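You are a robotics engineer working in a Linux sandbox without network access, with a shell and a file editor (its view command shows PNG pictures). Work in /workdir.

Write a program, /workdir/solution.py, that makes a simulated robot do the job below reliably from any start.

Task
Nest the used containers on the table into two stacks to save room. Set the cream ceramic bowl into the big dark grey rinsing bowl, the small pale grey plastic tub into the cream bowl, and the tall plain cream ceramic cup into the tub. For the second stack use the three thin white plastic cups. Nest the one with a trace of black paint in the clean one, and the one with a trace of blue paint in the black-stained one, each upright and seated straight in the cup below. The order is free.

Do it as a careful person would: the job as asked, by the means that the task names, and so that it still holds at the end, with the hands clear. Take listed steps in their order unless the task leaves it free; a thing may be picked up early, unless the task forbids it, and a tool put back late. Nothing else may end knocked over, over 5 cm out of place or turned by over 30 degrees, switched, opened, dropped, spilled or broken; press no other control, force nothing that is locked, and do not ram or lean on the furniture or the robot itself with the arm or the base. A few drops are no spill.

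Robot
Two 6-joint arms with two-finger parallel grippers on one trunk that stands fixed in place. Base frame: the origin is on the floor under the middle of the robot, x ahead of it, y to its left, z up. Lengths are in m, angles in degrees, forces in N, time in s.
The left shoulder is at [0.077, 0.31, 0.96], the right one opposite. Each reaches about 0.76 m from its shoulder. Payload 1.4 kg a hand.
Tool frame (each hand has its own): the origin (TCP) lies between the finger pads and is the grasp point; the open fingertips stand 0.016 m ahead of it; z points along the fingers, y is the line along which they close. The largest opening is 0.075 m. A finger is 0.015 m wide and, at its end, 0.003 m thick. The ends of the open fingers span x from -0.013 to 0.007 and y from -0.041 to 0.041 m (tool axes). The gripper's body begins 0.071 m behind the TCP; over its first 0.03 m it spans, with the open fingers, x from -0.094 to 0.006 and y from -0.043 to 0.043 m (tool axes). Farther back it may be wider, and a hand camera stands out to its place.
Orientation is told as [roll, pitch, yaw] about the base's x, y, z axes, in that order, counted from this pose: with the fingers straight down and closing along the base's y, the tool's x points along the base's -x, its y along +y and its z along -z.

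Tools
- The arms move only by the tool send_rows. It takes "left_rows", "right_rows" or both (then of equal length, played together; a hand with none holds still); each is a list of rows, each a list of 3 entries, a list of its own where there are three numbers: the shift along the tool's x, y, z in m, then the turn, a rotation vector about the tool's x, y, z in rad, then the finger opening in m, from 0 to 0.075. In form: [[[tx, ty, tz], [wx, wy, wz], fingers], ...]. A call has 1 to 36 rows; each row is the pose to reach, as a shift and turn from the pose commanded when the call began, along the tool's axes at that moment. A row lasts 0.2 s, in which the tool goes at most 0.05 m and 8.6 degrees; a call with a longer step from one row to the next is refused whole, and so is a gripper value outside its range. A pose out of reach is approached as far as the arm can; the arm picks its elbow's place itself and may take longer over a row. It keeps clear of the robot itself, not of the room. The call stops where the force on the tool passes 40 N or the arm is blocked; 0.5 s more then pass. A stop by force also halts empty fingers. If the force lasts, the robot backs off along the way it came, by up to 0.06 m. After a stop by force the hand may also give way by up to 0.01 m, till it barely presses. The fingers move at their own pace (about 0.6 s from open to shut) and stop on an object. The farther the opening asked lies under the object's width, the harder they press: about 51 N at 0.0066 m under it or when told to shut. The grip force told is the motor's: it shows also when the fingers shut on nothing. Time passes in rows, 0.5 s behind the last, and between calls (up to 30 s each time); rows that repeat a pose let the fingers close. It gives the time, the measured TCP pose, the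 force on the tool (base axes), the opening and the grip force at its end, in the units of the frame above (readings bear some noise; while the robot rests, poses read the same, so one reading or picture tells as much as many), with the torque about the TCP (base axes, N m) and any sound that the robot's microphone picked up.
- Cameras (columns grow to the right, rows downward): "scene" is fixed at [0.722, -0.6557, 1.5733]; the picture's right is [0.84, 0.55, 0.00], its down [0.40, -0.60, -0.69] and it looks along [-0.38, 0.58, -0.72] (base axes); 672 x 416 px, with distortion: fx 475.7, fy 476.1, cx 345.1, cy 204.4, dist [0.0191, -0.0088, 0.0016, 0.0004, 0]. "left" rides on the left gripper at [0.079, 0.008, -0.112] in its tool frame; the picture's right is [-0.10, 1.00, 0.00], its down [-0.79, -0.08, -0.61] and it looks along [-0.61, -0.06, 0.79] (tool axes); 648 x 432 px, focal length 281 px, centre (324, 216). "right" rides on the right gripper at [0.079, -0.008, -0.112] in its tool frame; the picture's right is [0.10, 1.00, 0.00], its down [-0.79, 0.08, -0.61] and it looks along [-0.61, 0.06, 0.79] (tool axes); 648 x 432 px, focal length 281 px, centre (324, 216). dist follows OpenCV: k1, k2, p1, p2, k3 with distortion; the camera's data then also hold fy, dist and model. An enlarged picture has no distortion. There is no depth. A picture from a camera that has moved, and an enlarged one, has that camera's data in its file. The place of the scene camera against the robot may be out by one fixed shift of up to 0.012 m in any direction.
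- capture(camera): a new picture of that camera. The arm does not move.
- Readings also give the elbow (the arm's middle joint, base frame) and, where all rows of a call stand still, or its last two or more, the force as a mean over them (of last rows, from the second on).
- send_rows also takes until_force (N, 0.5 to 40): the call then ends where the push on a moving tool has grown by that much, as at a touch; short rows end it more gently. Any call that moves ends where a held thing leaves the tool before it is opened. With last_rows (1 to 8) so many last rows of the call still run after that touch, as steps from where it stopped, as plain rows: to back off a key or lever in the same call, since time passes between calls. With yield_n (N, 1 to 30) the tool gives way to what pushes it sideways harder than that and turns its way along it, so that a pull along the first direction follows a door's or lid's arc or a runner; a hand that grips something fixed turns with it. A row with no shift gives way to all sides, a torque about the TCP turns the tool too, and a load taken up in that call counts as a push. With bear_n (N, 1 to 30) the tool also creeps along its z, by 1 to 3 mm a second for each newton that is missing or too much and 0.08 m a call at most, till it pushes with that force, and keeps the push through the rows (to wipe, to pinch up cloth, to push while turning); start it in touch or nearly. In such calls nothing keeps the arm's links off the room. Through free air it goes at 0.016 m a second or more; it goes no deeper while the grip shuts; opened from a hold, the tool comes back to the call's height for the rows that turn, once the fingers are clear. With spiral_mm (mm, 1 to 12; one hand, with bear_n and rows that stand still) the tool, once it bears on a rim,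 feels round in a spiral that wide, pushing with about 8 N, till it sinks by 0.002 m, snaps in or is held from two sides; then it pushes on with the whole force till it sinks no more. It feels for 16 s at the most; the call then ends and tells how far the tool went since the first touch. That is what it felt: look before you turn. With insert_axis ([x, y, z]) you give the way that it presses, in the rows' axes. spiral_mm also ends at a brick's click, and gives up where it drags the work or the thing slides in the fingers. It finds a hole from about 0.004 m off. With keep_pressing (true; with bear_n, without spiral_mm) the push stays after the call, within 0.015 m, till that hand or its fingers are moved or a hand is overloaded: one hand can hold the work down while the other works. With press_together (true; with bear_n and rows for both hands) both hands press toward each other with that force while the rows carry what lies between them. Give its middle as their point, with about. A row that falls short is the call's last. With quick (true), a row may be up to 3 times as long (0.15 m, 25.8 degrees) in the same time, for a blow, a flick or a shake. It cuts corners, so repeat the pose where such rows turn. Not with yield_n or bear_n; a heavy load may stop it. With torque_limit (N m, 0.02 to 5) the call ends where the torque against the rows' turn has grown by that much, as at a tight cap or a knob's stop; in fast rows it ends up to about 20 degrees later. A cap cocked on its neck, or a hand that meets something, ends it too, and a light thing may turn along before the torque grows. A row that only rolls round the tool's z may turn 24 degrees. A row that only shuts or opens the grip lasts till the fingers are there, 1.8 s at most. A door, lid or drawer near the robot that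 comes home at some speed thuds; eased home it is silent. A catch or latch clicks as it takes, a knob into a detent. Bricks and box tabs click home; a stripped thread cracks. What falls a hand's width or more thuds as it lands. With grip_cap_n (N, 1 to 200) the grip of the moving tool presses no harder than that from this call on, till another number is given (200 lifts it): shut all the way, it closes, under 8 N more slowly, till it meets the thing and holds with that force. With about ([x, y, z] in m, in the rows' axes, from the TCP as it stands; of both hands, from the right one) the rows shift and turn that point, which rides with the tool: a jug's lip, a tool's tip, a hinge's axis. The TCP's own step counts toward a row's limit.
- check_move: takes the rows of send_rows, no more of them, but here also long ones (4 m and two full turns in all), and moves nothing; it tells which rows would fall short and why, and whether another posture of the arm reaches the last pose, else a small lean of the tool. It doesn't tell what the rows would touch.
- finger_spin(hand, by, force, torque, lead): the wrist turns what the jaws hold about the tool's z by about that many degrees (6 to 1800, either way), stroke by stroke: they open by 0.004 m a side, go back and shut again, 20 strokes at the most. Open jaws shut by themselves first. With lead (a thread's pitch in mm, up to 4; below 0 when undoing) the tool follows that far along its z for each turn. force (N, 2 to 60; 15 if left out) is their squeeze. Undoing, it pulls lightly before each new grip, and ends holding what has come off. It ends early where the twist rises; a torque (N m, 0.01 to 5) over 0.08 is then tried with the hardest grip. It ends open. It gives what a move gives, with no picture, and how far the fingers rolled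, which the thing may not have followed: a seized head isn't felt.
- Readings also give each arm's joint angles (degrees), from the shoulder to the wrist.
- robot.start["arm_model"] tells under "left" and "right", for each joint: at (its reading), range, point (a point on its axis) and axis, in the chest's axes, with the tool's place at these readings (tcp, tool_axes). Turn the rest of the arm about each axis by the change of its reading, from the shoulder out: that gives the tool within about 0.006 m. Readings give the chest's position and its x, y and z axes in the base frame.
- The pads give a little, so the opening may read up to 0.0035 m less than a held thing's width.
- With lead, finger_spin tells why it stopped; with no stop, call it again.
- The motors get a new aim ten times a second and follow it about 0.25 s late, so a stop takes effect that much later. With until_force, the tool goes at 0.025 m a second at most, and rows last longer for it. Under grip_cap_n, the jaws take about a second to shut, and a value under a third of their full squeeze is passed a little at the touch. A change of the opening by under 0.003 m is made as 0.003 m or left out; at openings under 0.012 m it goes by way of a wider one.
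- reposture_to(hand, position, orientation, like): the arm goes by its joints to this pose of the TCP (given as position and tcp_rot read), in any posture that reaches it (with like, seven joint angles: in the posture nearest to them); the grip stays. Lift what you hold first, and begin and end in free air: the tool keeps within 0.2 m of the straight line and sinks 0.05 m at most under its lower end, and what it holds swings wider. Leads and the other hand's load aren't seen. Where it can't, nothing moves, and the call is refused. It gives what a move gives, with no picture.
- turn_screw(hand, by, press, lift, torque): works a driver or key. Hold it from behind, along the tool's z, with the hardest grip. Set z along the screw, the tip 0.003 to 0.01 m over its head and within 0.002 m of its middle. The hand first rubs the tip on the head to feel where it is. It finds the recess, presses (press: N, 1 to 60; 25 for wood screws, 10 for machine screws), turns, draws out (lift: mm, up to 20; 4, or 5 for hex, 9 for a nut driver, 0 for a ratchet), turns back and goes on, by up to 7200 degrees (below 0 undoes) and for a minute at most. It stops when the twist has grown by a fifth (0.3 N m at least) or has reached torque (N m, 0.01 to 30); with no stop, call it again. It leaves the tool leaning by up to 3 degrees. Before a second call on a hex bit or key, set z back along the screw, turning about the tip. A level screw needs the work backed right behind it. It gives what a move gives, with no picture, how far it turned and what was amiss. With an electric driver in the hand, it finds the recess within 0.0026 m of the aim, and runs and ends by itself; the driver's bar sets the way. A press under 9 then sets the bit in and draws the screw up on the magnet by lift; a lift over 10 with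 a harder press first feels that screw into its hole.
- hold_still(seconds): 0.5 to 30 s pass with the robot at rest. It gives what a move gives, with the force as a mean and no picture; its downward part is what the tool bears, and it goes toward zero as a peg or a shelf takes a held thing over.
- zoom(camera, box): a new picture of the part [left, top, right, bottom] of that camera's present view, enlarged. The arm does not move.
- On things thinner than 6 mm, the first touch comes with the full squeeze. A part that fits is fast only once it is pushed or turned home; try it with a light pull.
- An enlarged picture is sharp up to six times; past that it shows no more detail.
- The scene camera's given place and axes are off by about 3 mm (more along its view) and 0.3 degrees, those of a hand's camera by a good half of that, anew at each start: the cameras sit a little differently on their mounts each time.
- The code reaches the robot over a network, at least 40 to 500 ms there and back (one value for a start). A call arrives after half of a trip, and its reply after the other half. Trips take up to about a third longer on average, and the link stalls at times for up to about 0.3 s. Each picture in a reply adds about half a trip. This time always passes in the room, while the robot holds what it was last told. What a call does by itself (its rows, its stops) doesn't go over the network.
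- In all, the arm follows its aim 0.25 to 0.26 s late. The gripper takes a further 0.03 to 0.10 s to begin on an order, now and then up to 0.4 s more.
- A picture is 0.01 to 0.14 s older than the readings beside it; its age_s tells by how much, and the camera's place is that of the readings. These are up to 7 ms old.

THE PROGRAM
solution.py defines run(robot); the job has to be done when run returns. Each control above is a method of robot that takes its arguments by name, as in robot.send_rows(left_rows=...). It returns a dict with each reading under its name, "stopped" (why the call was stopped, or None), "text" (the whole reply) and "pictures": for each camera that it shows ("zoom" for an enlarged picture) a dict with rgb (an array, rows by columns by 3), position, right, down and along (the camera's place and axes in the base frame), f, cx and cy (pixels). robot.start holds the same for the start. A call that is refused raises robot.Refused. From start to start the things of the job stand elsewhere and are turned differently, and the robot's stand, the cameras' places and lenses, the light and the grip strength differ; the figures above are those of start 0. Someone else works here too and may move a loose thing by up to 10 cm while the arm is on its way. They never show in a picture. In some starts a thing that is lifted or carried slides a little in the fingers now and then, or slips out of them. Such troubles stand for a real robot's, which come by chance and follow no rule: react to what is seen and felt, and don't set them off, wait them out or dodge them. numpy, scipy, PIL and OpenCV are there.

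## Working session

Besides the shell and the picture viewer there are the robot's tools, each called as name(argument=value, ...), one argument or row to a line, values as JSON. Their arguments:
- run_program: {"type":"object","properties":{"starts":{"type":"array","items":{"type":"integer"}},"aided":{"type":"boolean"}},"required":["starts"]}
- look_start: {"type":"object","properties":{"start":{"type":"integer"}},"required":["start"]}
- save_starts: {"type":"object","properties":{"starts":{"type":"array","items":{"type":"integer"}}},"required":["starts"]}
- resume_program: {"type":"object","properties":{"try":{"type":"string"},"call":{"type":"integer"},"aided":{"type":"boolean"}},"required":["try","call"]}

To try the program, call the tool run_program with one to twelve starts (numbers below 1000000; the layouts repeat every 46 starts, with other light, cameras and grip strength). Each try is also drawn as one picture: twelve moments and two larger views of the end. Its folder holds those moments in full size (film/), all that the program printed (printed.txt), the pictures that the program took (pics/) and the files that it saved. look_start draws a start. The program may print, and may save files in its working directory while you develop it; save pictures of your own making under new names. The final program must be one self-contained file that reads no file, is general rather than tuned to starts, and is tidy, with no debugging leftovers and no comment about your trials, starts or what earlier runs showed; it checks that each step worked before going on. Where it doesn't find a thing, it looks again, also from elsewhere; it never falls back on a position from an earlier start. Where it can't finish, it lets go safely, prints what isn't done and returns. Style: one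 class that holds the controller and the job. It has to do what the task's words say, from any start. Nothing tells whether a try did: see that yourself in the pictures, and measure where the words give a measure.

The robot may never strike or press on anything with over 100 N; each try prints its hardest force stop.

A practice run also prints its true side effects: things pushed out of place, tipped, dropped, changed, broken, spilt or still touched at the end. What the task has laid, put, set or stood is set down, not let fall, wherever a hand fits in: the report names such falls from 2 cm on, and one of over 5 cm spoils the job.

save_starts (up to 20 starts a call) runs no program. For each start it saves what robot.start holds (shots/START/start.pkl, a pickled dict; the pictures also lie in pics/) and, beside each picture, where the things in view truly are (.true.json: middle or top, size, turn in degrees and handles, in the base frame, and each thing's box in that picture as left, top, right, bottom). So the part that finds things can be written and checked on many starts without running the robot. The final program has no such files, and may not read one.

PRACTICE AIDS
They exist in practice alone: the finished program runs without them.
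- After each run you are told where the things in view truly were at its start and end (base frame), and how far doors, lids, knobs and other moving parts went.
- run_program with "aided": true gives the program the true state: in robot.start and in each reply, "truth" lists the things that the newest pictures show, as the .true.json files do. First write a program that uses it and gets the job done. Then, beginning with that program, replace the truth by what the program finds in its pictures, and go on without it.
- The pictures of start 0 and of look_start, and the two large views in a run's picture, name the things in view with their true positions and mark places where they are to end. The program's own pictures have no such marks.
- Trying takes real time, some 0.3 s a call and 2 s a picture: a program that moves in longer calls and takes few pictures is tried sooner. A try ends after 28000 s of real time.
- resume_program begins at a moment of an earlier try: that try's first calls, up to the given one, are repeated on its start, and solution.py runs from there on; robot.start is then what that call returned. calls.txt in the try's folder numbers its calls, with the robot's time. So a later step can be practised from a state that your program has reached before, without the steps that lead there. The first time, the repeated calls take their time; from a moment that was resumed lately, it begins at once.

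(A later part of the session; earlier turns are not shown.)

View /tmp/m0.png

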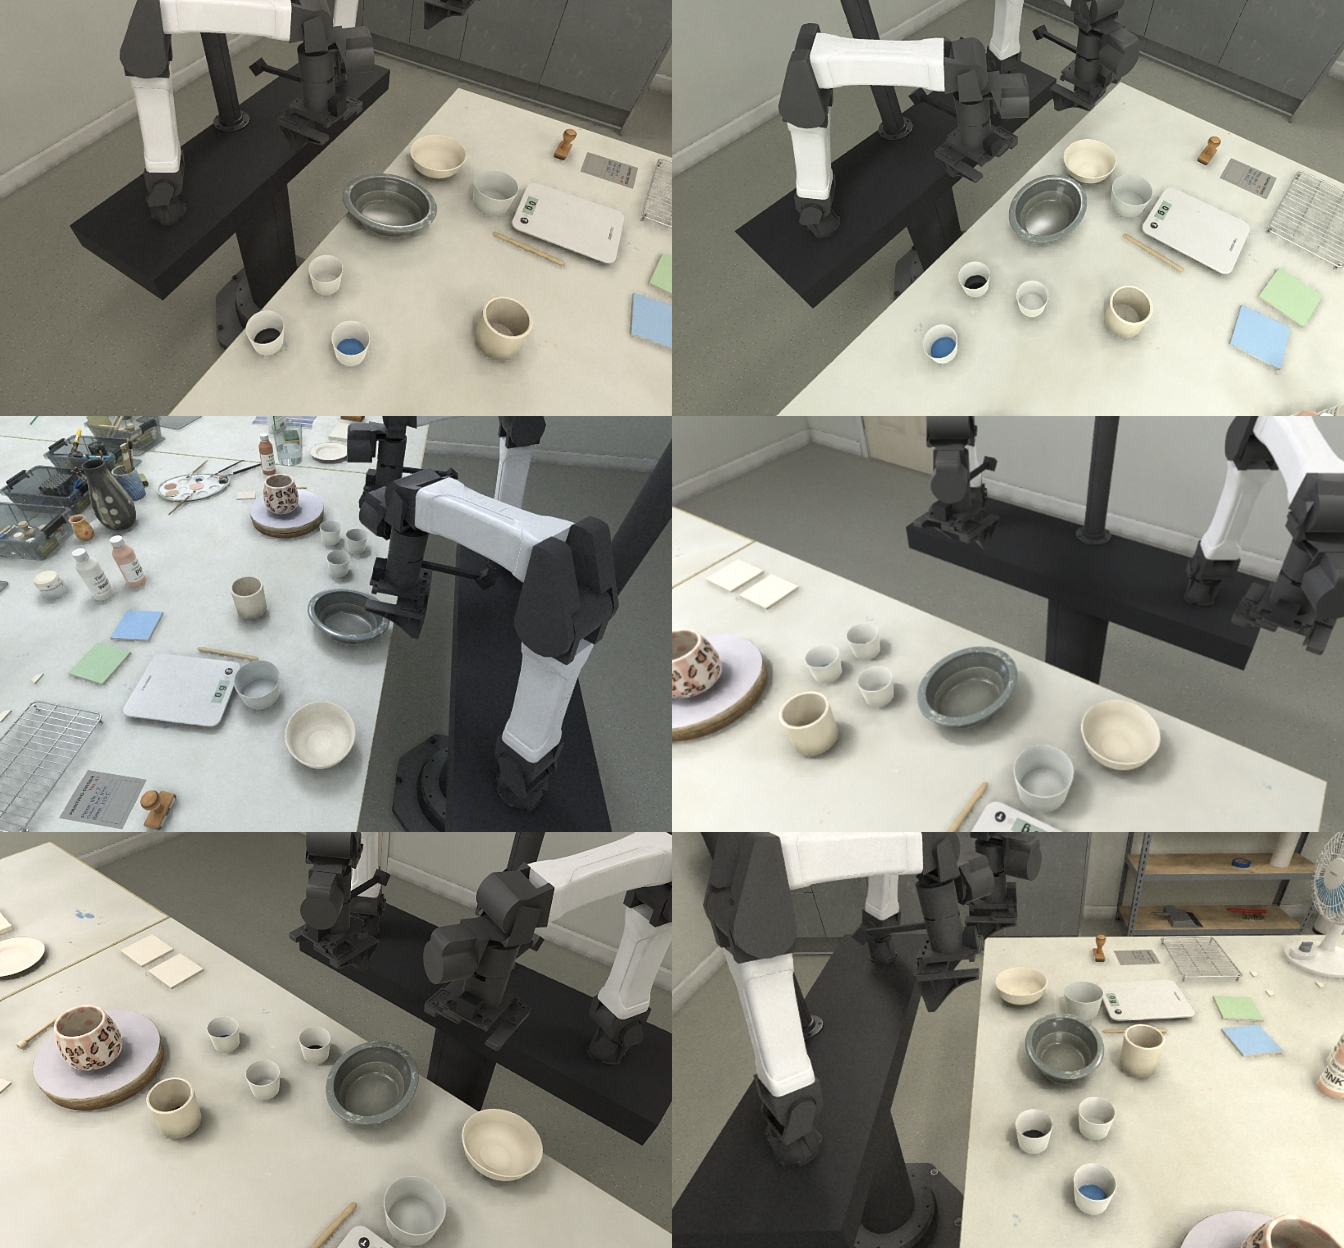

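View /tmp/m1.png

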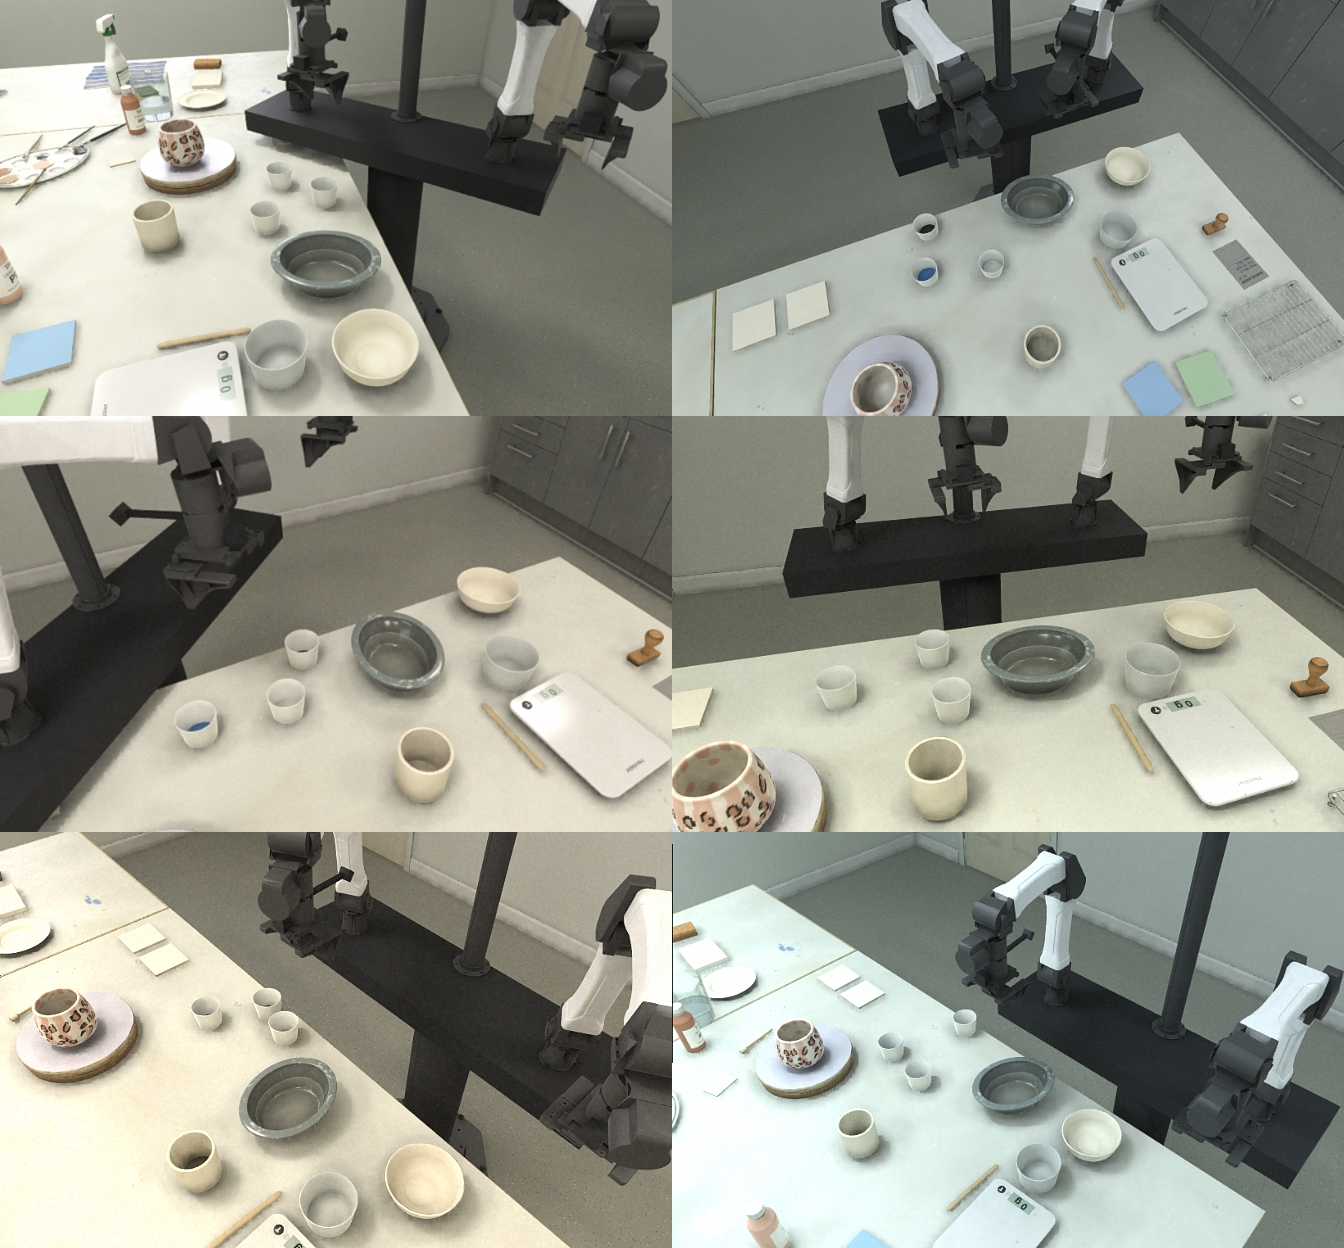

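View /tmp/m2.png

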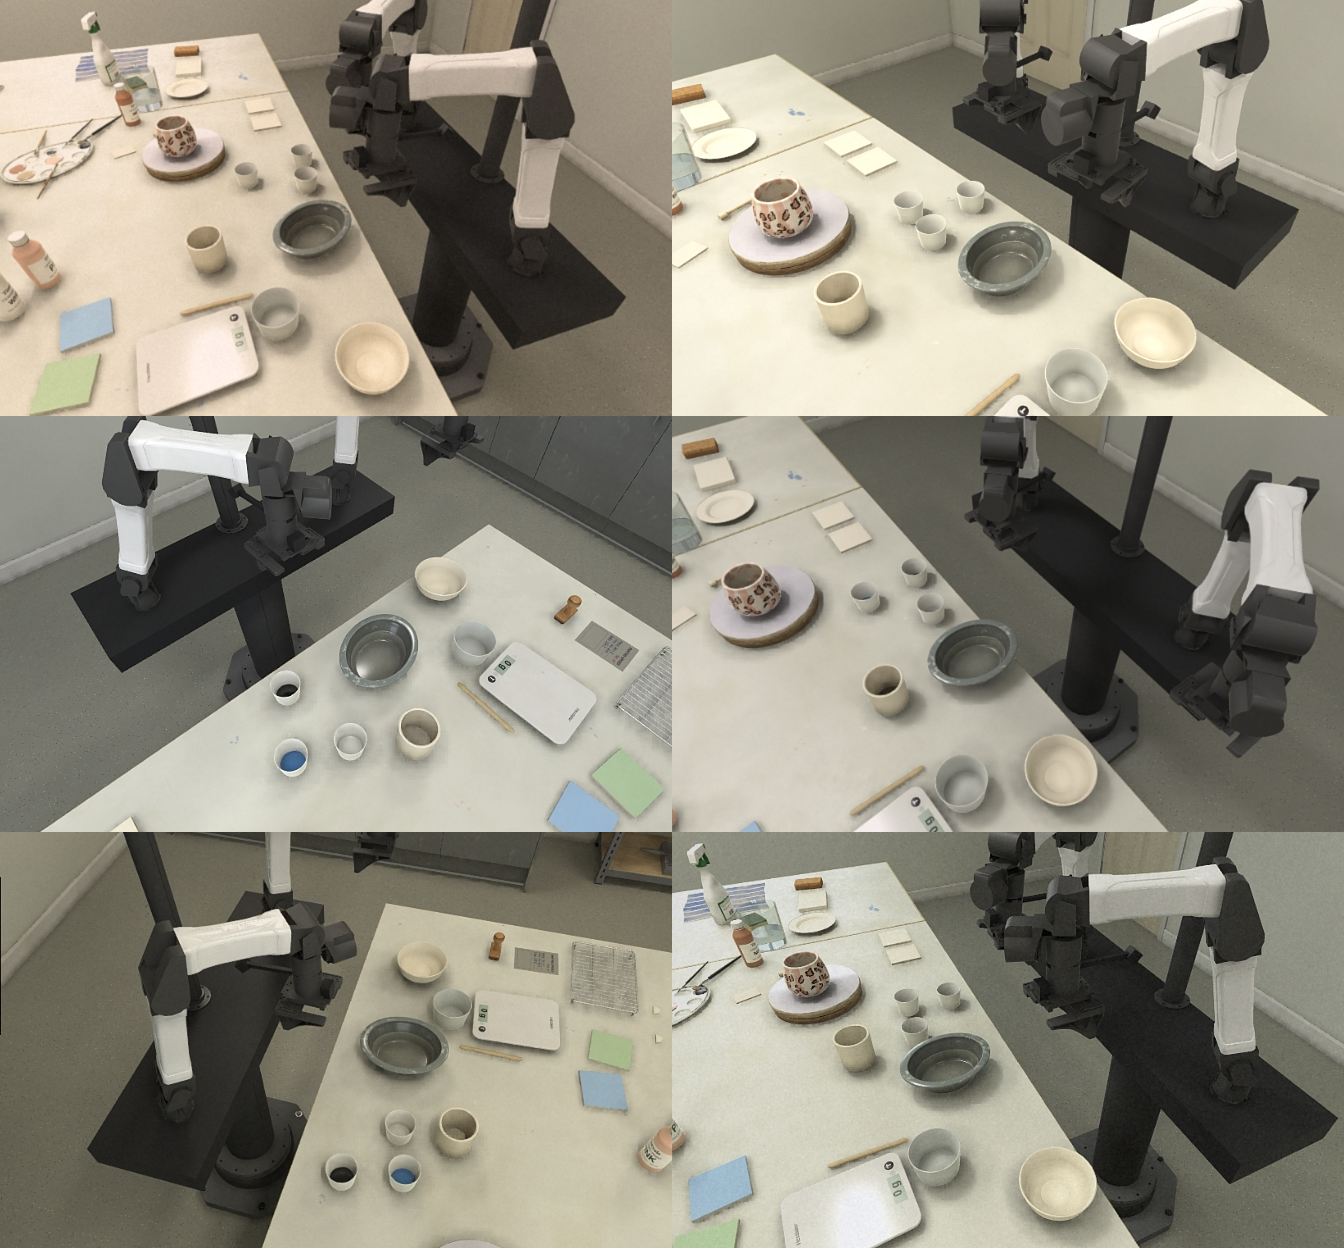

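```bash
cd /workdir; cat > solution.py <<'E'
import numpy as np, cv2, pickle, time
from scipy.spatial.transform import Rotation as Rot
R0=np.diag([-1.,1.,-1.])
def rot(rpy): return Rot.from_euler('xyz',rpy,degrees=True).as_matrix()@R0
def run(robot):
    s=robot.start
    T={t['name']:t for t in s['truth']} if isinstance(s['truth'],list) else s['truth']
    print(s['truth'])
    for n,t in T.items():
        l,tp,r,b=t['box']; cx,cy=(l+r)/2,(tp+b)/2; h=max(r-l,b-tp)*0.6
        z=robot.zoom(camera='scene',box=[int(cx-h),int(cy-h),int(cx+h),int(cy+h)])
        print(n,z['text'],{k:(v if k!='rgb' else v.shape) for k,v in z['pictures']['zoom'].items()})
    z=robot.zoom(camera='scene',box=[200,100,560,400])
    print(z['text'],{k:(v if k!='rgb' else v.shape) for k,v in z['pictures']['zoom'].items()})
    r=robot.send_rows(right_rows=[[[-0.03*i,-0.03*i,0],[0,0,0],0.075] for i in range(1,6)])
    print(r['text'],r.keys(),r['pictures'].keys())
    r=robot.hold_still(seconds=1)
    print(r['text'])
    r=robot.check_move(right_rows=[[[-0.3,0,0.1],[0,0,0],0.075]])
    print(r['text'],r.keys())
    r=robot.capture(camera='right')
    print(r['text'],r.keys())
    r=robot.send_rows(right_rows=[[[0,0,0.03*i],[0,0,0],0.075] for i in range(1,5)])
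    print(r['text'])
    r=robot.capture(camera='right')
    z=robot.zoom(camera='right',box=[200,50,450,300])
    print(z['text'],{k:(v if k!='rgb' else v.shape) for k,v in z['pictures']['zoom'].items()})
    p=r['pictures']['right']
    r=robot.capture(camera='scene')
    z=robot.zoom(camera='scene',box=[250,130,400,280])
    print(dir(robot))
E
```

```text
(no output)
```

run_program(
  starts=[0],
  aided=true,
)

```text
start 0: the program crashed; ended at 0 s after 0 calls; force stops 0; side effects: none; picture: runs/002_start0/film.png
truly, at the start (base frame, m): blank bowl middle [0.415, 0.238, 0.778], turned 136.0 degrees; grey rinsing bowl middle [0.399, 0.018, 0.782], turned -172.0 degrees; shard tub middle [0.58, 0.2, 0.78], turned -90.0 degrees; blank cup middle [0.722, -0.139, 0.795], turned 29.0 degrees; black paint cup middle [0.366, -0.374, 0.778], turned 39.0 degrees; mixing cup middle [0.384, -0.209, 0.778], turned -2.0 degrees; blue paint cup middle [0.506, -0.307, 0.778], turned 109.0 degrees
truly, at the end (base frame, m): blank bowl middle [0.415, 0.238, 0.778], turned 136.0 degrees; grey rinsing bowl middle [0.399, 0.018, 0.782], turned -172.0 degrees; shard tub middle [0.58, 0.2, 0.78], turned -90.0 degrees; blank cup middle [0.722, -0.139, 0.795], turned 29.0 degrees; black paint cup middle [0.366, -0.374, 0.778], turned 39.0 degrees; mixing cup middle [0.384, -0.209, 0.778], turned -2.0 degrees; blue paint cup middle [0.506, -0.307, 0.778], turned 109.0 degrees
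[{'name': 'blank bowl', 'centre': [0.415, 0.238, 0.778], 'size': [0.14, 0.136, 0.056], 'yaw': 136.0, 'tilt': 0, 'foot_top_z': [0.75, 0.806]}, {'name': 'grey rinsing bowl', 'centre': [0.399, 0.018, 0.782], 'size': [0.218, 0.17, 0.064], 'yaw': -172.0, 'tilt': 0, 'foot_top_z': [0.75, 0.814]}, {'name': 'shard tub', 'centre': [0.58, 0.2, 0.78], 'size': [0.1, 0.098, 0.06], 'yaw': -90.0, 'tilt': 0, 'foot_top_z': [0.75, 0.81]}, {'name': 'blank cup', 'centre': [0.722, -0.139, 0.795], 'size': [0.084, 0.082, 0.09], 'yaw': 29.0, 'tilt': 0, 'foot_top_z': [0.75, 0.84]}, {'name': 'black paint cup', 'centre': [0.366, -0.374, 0.778], 'size': [0.068, 0.066, 0.055], 'yaw': 39.0, 'tilt': 0, 'foot_top_z': [0.75, 0.805]}, {'name': 'mixing cup', 'centre': [0.384, -0.209, 0.778], 'size': [0.068, 0.066, 0.055], 'yaw': -2.0, 'tilt': 0, 'foot_top_z': [0.75, 0.805]}, {'name': 'blue paint cup', 'centre': [0.506, -0.307, 0.778], 'size': [0.068, 0.066, 0.055], 'yaw': 109.0, 'tilt': 0, 'foot_top_z': [0.75, 0.805]}]
Traceback (most recent call last):
  File "solution.py", line 10, in run
    l,tp,r,b=t['box']; cx,cy=(l+r)/2,(tp+b)/2; h=max(r-l,b-tp)*0.6
             ~^^^^^^^
KeyError: 'box'
```

```bash
cd /workdir; python3 - <<'E'
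s=open('solution.py').read()
s=s.replace("""l,tp,r,b=t['box']; cx,cy=(l+r)/2,(tp+b)/2; h=max(r-l,b-tp)*0.6""","""p=s['pictures']['scene']; d=np.array(t['centre'])-p['position']; zz=d@p['along']
        cx,cy=p['cx']+p['f']*(d@p['right'])/zz,p['cy']+p['f']*(d@p['down'])/zz; h=max(t['size'])*p['f']/zz*0.75""")
open('solution.py','w').write(s)
E
```

```text
(no output)
```

run_program(
  starts=[0],
  aided=true,
)

```text
start 0: the program ran to its end; ended at 8 s after 17 calls; force stops 0; side effects: none; picture: runs/003_start0/film.png
truly, at the start (base frame, m): blank bowl middle [0.415, 0.238, 0.778], turned 136.0 degrees; grey rinsing bowl middle [0.399, 0.018, 0.782], turned -172.0 degrees; shard tub middle [0.58, 0.2, 0.78], turned -90.0 degrees; blank cup middle [0.722, -0.139, 0.795], turned 29.0 degrees; black paint cup middle [0.366, -0.374, 0.778], turned 39.0 degrees; mixing cup middle [0.384, -0.209, 0.778], turned -2.0 degrees; blue paint cup middle [0.506, -0.307, 0.778], turned 109.0 degrees
truly, at the end (base frame, m): blank bowl middle [0.415, 0.238, 0.778], turned 136.0 degrees; grey rinsing bowl middle [0.399, 0.018, 0.782], turned -172.0 degrees; shard tub middle [0.58, 0.2, 0.78], turned -90.0 degrees; blank cup middle [0.722, -0.139, 0.795], turned 29.0 degrees; black paint cup middle [0.366, -0.374, 0.778], turned 39.0 degrees; mixing cup middle [0.384, -0.209, 0.778], turned -2.0 degrees; blue paint cup middle [0.506, -0.307, 0.778], turned 109.0 degrees; leopard spotted pot middle [0.747, -0.487, 0.845], turned -90.0 degrees; lilac turntable middle [0.739, -0.504, 0.782], turned to -0.0 degrees (shut 0.0, open 360.0)
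truly, parts that move: lilac turntable turns from 0 (shut) to 360 (open) degrees: -0 at the start, -0 to -0 on the way, -0 at the end
 -0.1]
left_force: [-0.3, 0.5, -0.3]
left_mean force: [0.16, 0.04, -0.02]
left_ft_torque: [-0.02, -0.02, -0.02]
left_width: 0.0749
left_grip_force: 0.2
left_joint angles: [-31.6, 4.7, 0.0, 87.6, 86.6, 90.6, -31.7]
left_elbow: [0.095, 0.3219, 1.223]
right_position: [0.3994, -0.2356, 1.0072]
right_tcp_rot: [-0.5, -0.9, -0.3]
right_force: [-4.6, -0.2, -2.0]
right_mean force: [-5.41, -0.87, -2.46]
right_ft_torque: [-0.1, -0.05, -0.03]
right_width: 0.0749
right_grip_force: 0.2
right_joint angles: [9.8, 26.7, 0.0, 65.1, 87.5, 90.7, 10.1]
right_elbow: [0.1969, -0.276, 1.1961]
chest position: [0.0001, -0.0002, 0.96]
chest axes: [[1.0, 0.0, 0.0], [0.0, 1.0, 0.0], [0.0, 0.0, 1.0]]
right hand would fall short: row 1 (row 1: joint 4 at its end (1 is at the shoulder); short by 0.294 m and 0.0 degrees; no clear posture reaches the last pose from here) dict_keys(['stopped', 'text', 'right hand would fall short', 'truth', 'pictures'])
taken dict_keys(['stopped', 'text', 'taken', 'truth', 'pictures'])
clock: 6.9
left_position: [0.2655, 0.4554, 1.0326]
left_tcp_rot: [1.1, -0.7, -0.1]
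left_force: [-0.7, -0.1, 0.6]
left_ft_torque: [-0.03, 0.03, -0.03]
left_width: 0.0749
left_grip_force: 0.1
left_joint angles: [-31.6, 4.7, 0.0, 87.6, 86.6, 90.6, -31.7]
left_elbow: [0.095, 0.3219, 1.223]
right_position: [0.4025, -0.2352, 0.8889]
right_tcp_rot: [-0.4, -1.2, -0.2]
right_force: [0.7, -0.2, 3.0]
right_ft_torque: [-0.06, 0.05, -0.08]
right_width: 0.0749
right_grip_force: 0.1
right_joint angles: [9.8, 27.7, 0.0, 90.6, 60.5, 90.6, 10.0]
right_elbow: [0.201, -0.2761, 1.1941]
right joints allow a turn about the tool's z of: [110.0, -130.0]
chest position: [0.0001, -0.0002, 0.96]
chest axes: [[1.0, 0.0, 0.0], [0.0, 1.0, 0.0], [0.0, 0.0, 1.0]]
1.73 times; it has an f, cx and cy of its own {'position': array([ 0.321 , -0.2414,  0.9995]), 'right': array([-0.0949,  0.9954, -0.0089]), 'down': array([0.7742, 0.0794, 0.628 ]), 'along': array([ 0.6258,  0.0527, -0.7782]), 'f': 485.9, 'cx': 322.3, 'cy': 286.8, 'age_s': 0.035, 'rgb': (432, 648, 3)}
['Refused', '__class__', '__delattr__', '__dict__', '__dir__', '__doc__', '__eq__', '__firstlineno__', '__format__', '__ge__', '__getattr__', '__getattribute__', '__getstate__', '__gt__', '__hash__', '__init__', '__init_subclass__', '__le__', '__lt__', '__module__', '__ne__', '__new__', '__reduce__', '__reduce_ex__', '__repr__', '__setattr__', '__sizeof__', '__static_attributes__', '__str__', '__subclasshook__', '__weakref__', '_answer', '_n', 'start']
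```

```bash
cd /workdir; ls -R runs/003_start0; cat runs/003_start0/calls.txt; cut -c1-420 runs/003_start0/printed.txt | sed -n 2,60p
```

```text
runs/003_start0:
calls.txt
film
film.png
pics
printed.txt
solution.py

runs/003_start0/film:
00_0s.png
01_0s.png
02_5s.png
03_5s.png
04_5s.png
05_5s.png
06_8s.png
07_8s.png
08_8s.png
09_8s.png
10_8s.png
11_8s.png

runs/003_start0/pics:
000_left.json
000_left.png
000_right.json
000_right.png
000_scene.json
000_scene.png
001_zoom.json
001_zoom.png
002_zoom.json
002_zoom.png
003_zoom.json
003_zoom.png
004_zoom.json
004_zoom.png
005_zoom.json
005_zoom.png
006_zoom.json
006_zoom.png
007_zoom.json
007_zoom.png
008_zoom.json
008_zoom.png
013_right.json
013_right.png
015_right.json
015_right.png
016_zoom.json
016_zoom.png
017_scene.json
017_scene.png
018_zoom.json
018_zoom.png
1 0.1 s zoom
2 0.3 s zoom
3 0.6 s zoom
4 0.8 s zoom
5 1.0 s zoom
6 1.2 s zoom
7 1.5 s zoom
8 1.7 s zoom
9 3.4 s send_rows
10 5.1 s hold_still
11 5.2 s check_move
12 5.4 s capture
13 6.9 s send_rows
14 7.1 s capture
15 7.3 s zoom
16 7.6 s capture
17 7.8 s zoom
blank bowl 5.01 times; it has an f, cx and cy of its own {'position': array([ 0.722 , -0.6557,  1.5733]), 'right': array([0.8364, 0.5481, 0.    ]), 'down': array([ 0.3957, -0.6039, -0.6919]), 'along': array([-0.3792,  0.5787, -0.722 ]), 'f': 2385.5, 'cx': -121.7, 'cy': 427.8, 'age_s': 0.093, 'rgb': (416, 672, 3)}
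grey rinsing bowl 2.91 times; it has an f, cx and cy of its own {'position': array([ 0.722 , -0.6557,  1.5733]), 'right': array([0.8364, 0.5481, 0.    ]), 'down': array([ 0.3957, -0.6039, -0.6919]), 'along': array([-0.3792,  0.5787, -0.722 ]), 'f': 1386.0, 'cx': 211.1, 'cy': 193.3, 'age_s': 0.047, 'rgb': (416, 672, 3)}
shard tub 6.52 times; it has an f, cx and cy of its own {'position': array([ 0.722 , -0.6557,  1.5733]), 'right': array([0.8364, 0.5481, 0.    ]), 'down': array([ 0.3957, -0.6039, -0.6919]), 'along': array([-0.3792,  0.5787, -0.722 ]), 'f': 3100.2, 'cx': -625.8, 'cy': 275.8, 'age_s': 0.078, 'rgb': (416, 672, 3)}
blank cup 5.65 times; it has an f, cx and cy of its own {'position': array([ 0.722 , -0.6557,  1.5733]), 'right': array([0.8364, 0.5481, 0.    ]), 'down': array([ 0.3957, -0.6039, -0.6919]), 'along': array([-0.3792,  0.5787, -0.722 ]), 'f': 2687.4, 'cx': -540.7, 'cy': -491.4, 'age_s': 0.042, 'rgb': (416, 672, 3)}
black paint cup 7.62 times; it has an f, cx and cy of its own {'position': array([ 0.722 , -0.6557,  1.5733]), 'right': array([0.8364, 0.5481, 0.    ]), 'down': array([ 0.3957, -0.6039, -0.6919]), 'along': array([-0.3792,  0.5787, -0.722 ]), 'f': 3624.7, 'cx': 933.4, 'cy': -779.1, 'age_s': 0.072, 'rgb': (416, 672, 3)}
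mixing cup 8.18 times; it has an f, cx and cy of its own {'position': array([ 0.722 , -0.6557,  1.5733]), 'right': array([0.8364, 0.5481, 0.    ]), 'down': array([ 0.3957, -0.6039, -0.6919]), 'along': array([-0.3792,  0.5787, -0.722 ]), 'f': 3892.8, 'cx': 492.1, 'cy': -380.7, 'age_s': 0.093, 'rgb': (416, 672, 3)}
blue paint cup 7.49 times; it has an f, cx and cy of its own {'position': array([ 0.722 , -0.6557,  1.5733]), 'right': array([0.8364, 0.5481, 0.    ]), 'down': array([ 0.3957, -0.6039, -0.6919]), 'along': array([-0.3792,  0.5787, -0.722 ]), 'f': 3560.7, 'cx': 295.5, 'cy': -840.0, 'age_s': 0.057, 'rgb': (416, 672, 3)}
1.39 times; it has an f, cx and cy of its own {'position': array([ 0.722 , -0.6557,  1.5733]), 'right': array([0.8364, 0.5481, 0.    ]), 'down': array([ 0.3957, -0.6039, -0.6919]), 'along': array([-0.3792,  0.5787, -0.722 ]), 'f': 662.5, 'cx': 287.8, 'cy': 145.1, 'age_s': 0.088, 'rgb': (416, 672, 3)}
clock: 3.4
left_position: [0.2655, 0.4554, 1.0326]
left_tcp_rot: [1.1, -0.7, -0.1]
left_force: [-0.2, 0.4, -0.7]
left_ft_torque: [0.02, 0.0, 0.01]
left_width: 0.0749
left_grip_force: 0.1
left_joint angles: [-31.6, 4.7, 0.0, 87.6, 86.6, 90.6, -31.7]
left_elbow: [0.095, 0.3219, 1.223]
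right_position: [0.3992, -0.2355, 1.0072]
right_tcp_rot: [-0.5, -0.8, -0.3]
right_force: [-8.8, -1.1, -3.9]
right_ft_torque: [-0.06, -0.07, -0.07]
right_width: 0.0749
right_grip_force: 0.0
right_joint angles: [9.8, 26.7, 0.0, 65.1, 87.5, 90.6, 10.1]
right_elbow: [0.1969, -0.276, 1.1961]
right hand out of reach, approached as far as the arm can: row 5 (row 5: joint 4 at its end (1 is at the shoulder); short by 0.011 m and 0.0 degrees)
right joints allow a turn about the tool's z of: [110.0, -130.0]
chest position: [0.0001, -0.0002, 0.96]
chest axes: [[1.0, 0.0, 0.0], [0.0, 1.0, 0.0], [0.0, 0.0, 1.0]] dict_keys(['stopped', 'text', 'clock', 'left_position', 'left_tcp_rot', 'left_force', 'left_ft_torque', 'left_width', 'left_grip_force', 'left_joint angles', 'left_elbow', 'right_position', 'right_tcp_rot', 'right_force', 'right_ft_torque', 'right_width', 'right_grip_force', 'right_joint angles', 'right_elbow', 'right hand out of reach, approached as far
clock: 5.1
left_position: [0.2655, 0.4554, 1.0326]
left_tcp_rot: [1.1, -0.7, -0.1]
left_force: [-0.3, 0.5, -0.3]
left_mean force: [0.16, 0.04, -0.02]
left_ft_torque: [-0.02, -0.02, -0.02]
left_width: 0.0749
left_grip_force: 0.2
left_joint angles: [-31.6, 4.7, 0.0, 87.6, 86.6, 90.6, -31.7]
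left_elbow: [0.095, 0.3219, 1.223]
right_position: [0.3994, -0.2356, 1.0072]
right_tcp_rot: [-0.5, -0.9, -0.3]
right_force: [-4.6, -0.2, -2.0]
right_mean force: [-5.41, -0.87, -2.46]
right_ft_torque: [-0.1, -0.05, -0.03]
right_width: 0.0749
right_grip_force: 0.2
right_joint angles: [9.8, 26.7, 0.0, 65.1, 87.5, 90.7, 10.1]
right_elbow: [0.1969, -0.276, 1.1961]
chest position: [0.0001, -0.0002, 0.96]
chest axes: [[1.0, 0.0, 0.0], [0.0, 1.0, 0.0], [0.0, 0.0, 1.0]]
right hand would fall short: row 1 (row 1: joint 4 at its end (1 is at the shoulder); short by 0.294 m and 0.0 degrees; no clear posture reaches the last pose from here) dict_keys(['stopped', 'text', 'right hand would fall short', 'truth', 'pictures'])
taken dict_keys(['stopped', 'text', 'taken', 'truth', 'pictures'])
clock: 6.9
left_position: [0.2655, 0.4554, 1.0326]
left_tcp_rot: [1.1, -0.7, -0.1]
left_force: [-0.7, -0.1, 0.6]
left_ft_torque: [-0.03, 0.03, -0.03]
left_width: 0.0749
left_grip_force: 0.1
```

```bash
cd /workdir; cat > mont.py <<'E'
import sys, cv2, numpy as np
def mont(files, out, cols=2, scale=1.0, label=True):
    ims=[]
    for f in files:
        im=cv2.imread(f) if isinstance(f,str) else f
        im=cv2.resize(im,(int(672*scale),int(432*scale)),interpolation=cv2.INTER_AREA) if False else im
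        c=np.zeros((432,672,3),np.uint8); h,w=im.shape[:2]
        if h>432 or w>672:
            k=min(432/h,672/w); im=cv2.resize(im,None,fx=k,fy=k,interpolation=cv2.INTER_AREA); h,w=im.shape[:2]
        c[:h,:w]=im
        if scale!=1: c=cv2.resize(c,None,fx=scale,fy=scale,interpolation=cv2.INTER_AREA)
        if label and isinstance(f,str): cv2.putText(c,'/'.join(f.split('/')[-3:]).replace('/pics','')[-34:],(3,14),0,0.45,(0,255,255),1)
        ims.append(c)
    while len(ims)%cols: ims.append(np.zeros_like(ims[0]))
    cv2.imwrite(out,np.vstack([np.hstack(ims[i:i+cols]) for i in range(0,len(ims),cols)]))
if __name__=='__main__':
    mont(sys.argv[4:],sys.argv[1],int(sys.argv[2]),float(sys.argv[3]))
E
python3 mont.py /tmp/a.png 2 1 runs/003_start0/pics/00[1-6]_zoom.png; python3 mont.py /tmp/b.png 2 1 runs/003_start0/pics/00[7-8]_zoom.png runs/003_start0/pics/01[3568]*.png
```

```text
(no output)
```

View /tmp/a.png

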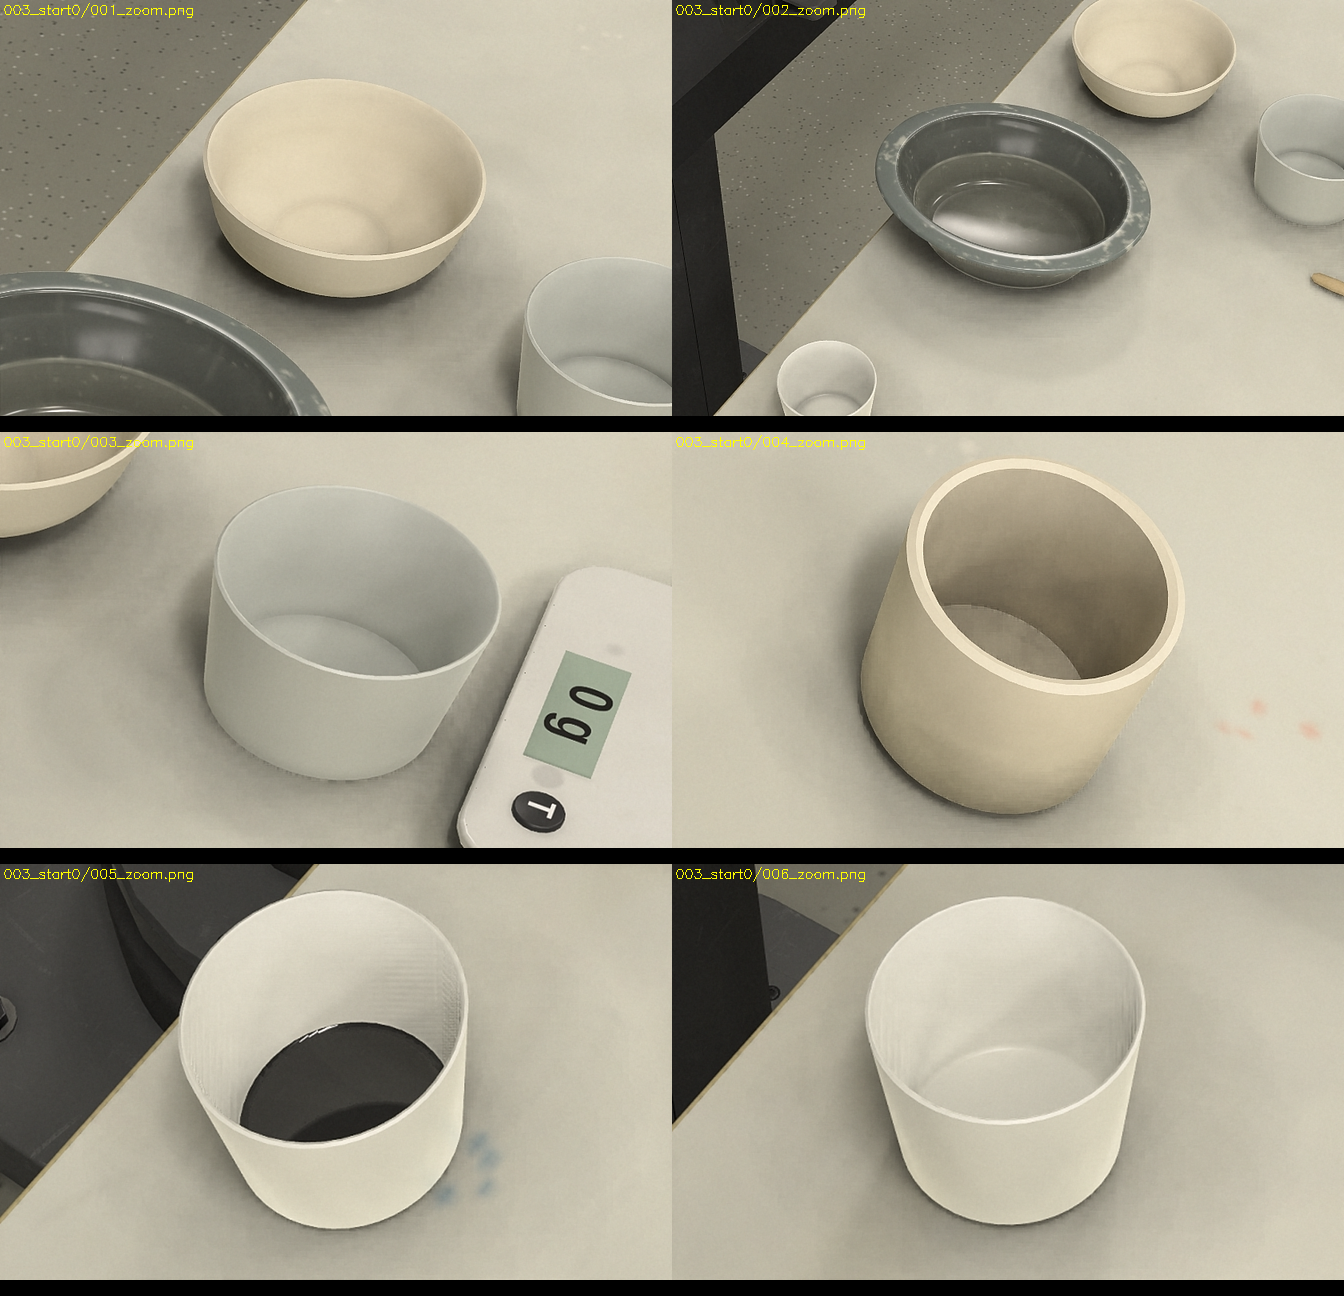

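View /tmp/b.png

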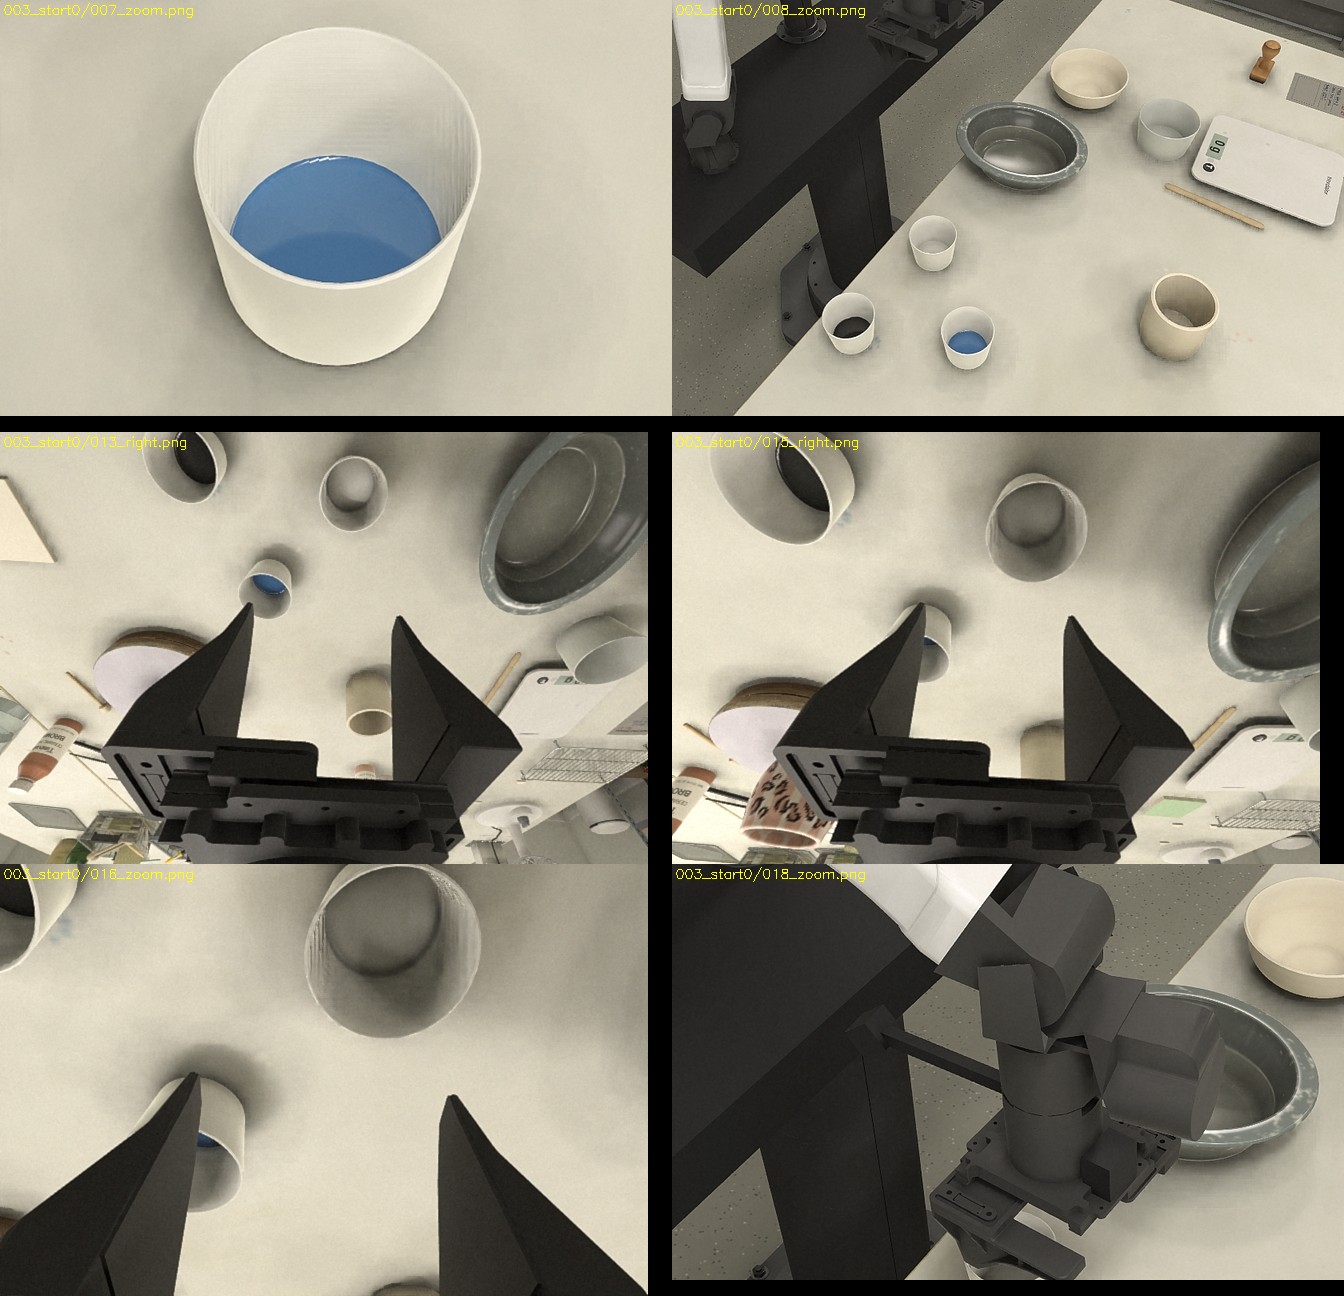

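```bash
cd /workdir; cat > kin.py <<'E'
import numpy as np, cv2, pickle, time
from scipy.spatial.transform import Rotation as Rot
R0=np.diag([-1.,1.,-1.])
def rot(rpy): return Rot.from_euler('xyz',rpy,degrees=True).as_matrix()@R0
def rv(v): return Rot.from_rotvec(v).as_matrix()
def logr(R): return Rot.from_matrix(R).as_rotvec()
def unit(v): v=np.asarray(v,float); return v/np.linalg.norm(v)
class Ex:
    def __init__(s,robot):
        s.r=robot; s.last=robot.start; s.w={'left':.075,'right':.075}; s.log=[]
        s.cmd={h:s.pose(h) for h in s.w}
    def pose(s,h): return np.array(s.last[h+'_position']),rot(s.last[h+'_tcp_rot'])
    def go(s,h,p,R,w=None,step=0.03,astep=6,hold=1,**kw):
        p0,Ra=s.pose(h)
        if w is None: w=s.w[h]
        s.w[h]=w
        d=Ra.T@(np.array(p)-p0); a=logr(Ra.T@R)
        n=int(max(1,np.ceil(np.linalg.norm(d)/step),np.ceil(np.degrees(np.linalg.norm(a))/astep)))
        ts=list(np.arange(1,n+1)/n)+[1]*hold
        s.last=s.r.send_rows(**{h+'_rows':[[(d*t).tolist(),(a*t).tolist(),w] for t in ts]},**kw)
        p1,R1=s.pose(h)
        print('go',h,np.round(p,4),'err',np.round((p1-p)*1000,1),np.round(np.degrees(logr(R1@R.T)),1),'F',s.last[h+'_force'],'w',s.last[h+'_width'],s.last[h+'_grip_force'],s.last[h+'_joint angles'],s.last['stopped'],[l for l in s.last['text'].split('\n') if 'reach' in l or 'sound' in l or 'heard' in l])
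        return s.last
    def zoom(s,P,half,cam='scene'):
        p=s.r.start['pictures']['scene']; d=np.array(P)-p['position']; zz=d@p['along']
        cx,cy=p['cx']+p['f']*(d@p['right'])/zz,p['cy']+p['f']*(d@p['down'])/zz; h=half*p['f']/zz
        b=[max(0,cx-h*1.6),max(0,cy-h),min(672,cx+h*1.6),min(416,cy+h)]
        return s.r.zoom(camera='scene',box=[int(x) for x in b])
E
cat kin.py - > solution.py <<'E'
def run(robot):
    e=Ex(robot); C=robot.start['pictures']['scene']['position']
    P=np.array([0.42,-0.2,0.92])
    v=unit(P-C)
    x=v; y=unit(np.cross([0,0,-1],x)); z=np.cross(x,y); R=np.column_stack([x,y,z]); print(R)
    for k in range(3): e.go('right',P,R)
    e.zoom(P-0.04*z,0.08); e.zoom(P-0.08*z,0.15); robot.capture(camera='right')
    for w in (0.05,0.03,0.015,0.0):
        e.go('right',P,R,w=w,hold=5); robot.capture(camera='right')
    e.zoom(P-0.04*z,0.08)
    R2=R@rv([0,0,-np.pi/2])
    for k in range(3): e.go('right',P,R2)
    e.zoom(P-0.04*z,0.08); e.zoom(P-0.1*z,0.16)
    e.go('right',P,R,w=0.075)
    R2=R@rv([0,0,np.pi/2])
    for k in range(3): e.go('right',P,R2)
    e.zoom(P-0.04*z,0.08); e.zoom(P-0.1*z,0.16)
E
```

```text
(no output)
```

run_program(
  starts=[9],
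  aided=true,
)

```text
start 9: the program ran to its end; ended at 31 s after 26 calls; force stops 0; side effects: none; picture: runs/004_start9/film.png
truly, at the start (base frame, m): blank bowl middle [0.472, 0.407, 0.778], turned -106.0 degrees; grey rinsing bowl middle [0.51, 0.05, 0.782], turned -90.0 degrees; shard tub middle [0.58, 0.25, 0.78], turned -90.0 degrees; blank cup middle [0.749, -0.167, 0.795], turned -3.0 degrees; black paint cup middle [0.414, -0.139, 0.778], turned -40.0 degrees; mixing cup middle [0.571, -0.123, 0.778], turned -113.0 degrees; blue paint cup middle [0.489, -0.318, 0.778], turned 175.0 degrees
truly, at the end (base frame, m): blank bowl middle [0.472, 0.407, 0.778], turned -106.0 degrees; grey rinsing bowl middle [0.51, 0.05, 0.782], turned -90.0 degrees; shard tub middle [0.58, 0.25, 0.78], turned -90.0 degrees; blank cup middle [0.749, -0.167, 0.795], turned -3.0 degrees; black paint cup middle [0.414, -0.139, 0.778], turned -40.0 degrees; mixing cup middle [0.571, -0.123, 0.778], turned -113.0 degrees; blue paint cup middle [0.489, -0.318, 0.778], turned 175.0 degrees; leopard spotted pot middle [0.747, -0.437, 0.845], turned -90.0 degrees; lilac turntable middle [0.739, -0.454, 0.782], turned to -0.0 degrees (shut 0.0, open 360.0); blank tile middle [0.45, -0.6, 0.754], turned -90.0 degrees
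truly, parts that move: lilac turntable turns from 0 (shut) to 360 (open) degrees: -0 at the start, -0 to -0 on the way, -0 at the end
[[-0.86815698 -0.03428189  0.49510424]
 [-0.02977956  0.9994122   0.01698309]
 [-0.49539544  0.         -0.86866758]]
go right [ 0.42 -0.2   0.92] err [-0.1  0.5 -1.8] [-0.3  0.4 -0.4] F [3.2, 1.3, 1.1] w 0.0749 0.0 [17.6, 7.7, 0.0, 112.6, 31.4, 98.0, 14.0] None []
go right [ 0.42 -0.2   0.92] err [-0.5  0.1 -1.5] [-0.2  0.3  0. ] F [2.0, 2.9, 0.2] w 0.0749 0.1 [17.4, 7.5, 0.0, 112.8, 31.2, 97.6, 13.3] None []
go right [ 0.42 -0.2   0.92] err [-0.1  0.   1. ] [ 0.2 -0.4  0.3] F [-1.0, 1.3, 0.1] w 0.0749 0.1 [17.3, 6.8, 0.0, 113.2, 30.7, 97.3, 13.1] None []
go right [ 0.42 -0.2   0.92] err [0.  0.2 1.2] [ 0.4 -0.4  0.2] F [-1.4, 0.7, -0.7] w 0.05 0.1 [17.2, 6.8, 0.0, 113.2, 30.8, 97.2, 13.2] None []
go right [ 0.42 -0.2   0.92] err [-0.2 -0.3  1.7] [ 0.1 -0.1  0.1] F [-3.7, -0.6, -0.7] w 0.0299 0.1 [17.2, 7.0, 0.0, 112.7, 31.4, 97.5, 13.3] None []
go right [ 0.42 -0.2   0.92] err [-0.3 -0.1 -0.3] [-0.1  0.3 -0. ] F [-3.4, -0.9, -1.0] w 0.0151 0.2 [17.3, 7.4, 0.0, 112.6, 31.5, 97.6, 13.4] None []
go right [ 0.42 -0.2   0.92] err [ 0.5  0.4 -0.2] [ 0.  -0.  -0.1] F [0.8, 0.4, 0.9] w 0.0 45.5 [17.4, 7.4, 0.0, 112.7, 31.2, 97.7, 13.6] None []
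go right [ 0.42 -0.2   0.92] err [ 0.6 -1.6 -3.1] [ 0.1  0.5 -0.6] F [2.6, 1.8, 0.1] w 0.0 45.6 [26.7, 5.3, 0.0, 120.5, 27.3, 102.0, -67.6] None []
go right [ 0.42 -0.2   0.92] err [0.7 0.7 0.5] [ 0.1 -0.1  0.1] F [2.0, 1.3, -0.6] w 0.0 45.5 [27.1, 4.7, 0.0, 120.5, 27.3, 102.0, -68.0] None []
go right [ 0.42 -0.2   0.92] err [-0.1  0.1  0.5] [ 0.  -0.1  0.2] F [3.4, 1.0, 0.1] w 0.0 45.6 [27.1, 4.6, 0.0, 120.7, 27.3, 102.1, -68.0] None []
go right [ 0.42 -0.2   0.92] err [-0.8  0.4 -0.7] [-0.8 -0.   0.2] F [-0.6, 1.4, -0.7] w 0.0749 0.0 [17.8, 7.2, 0.0, 113.0, 31.2, 98.3, 13.3] None []
go right [ 0.42 -0.2   0.92] err [1.  0.4 1.1] [0.3 0.  0.2] F [3.2, 0.5, -0.1] w 0.0749 0.0 [10.6, -1.1, 0.0, 126.8, 24.9, 93.9, 97.5] None []
go right [ 0.42 -0.2   0.92] err [-0.4  0.  -0.4] [ 0.1  0.1 -0.1] F [2.5, 0.6, 0.5] w 0.0749 0.1 [10.7, -1.3, 0.0, 127.2, 24.7, 94.2, 97.7] None []
go right [ 0.42 -0.2   0.92] err [-0.3 -0.5 -0.4] [ 0.1  0.1 -0.1] F [2.8, 0.4, -0.2] w 0.0749 0.1 [10.7, -1.3, 0.0, 127.2, 24.7, 94.2, 97.7] None []
```

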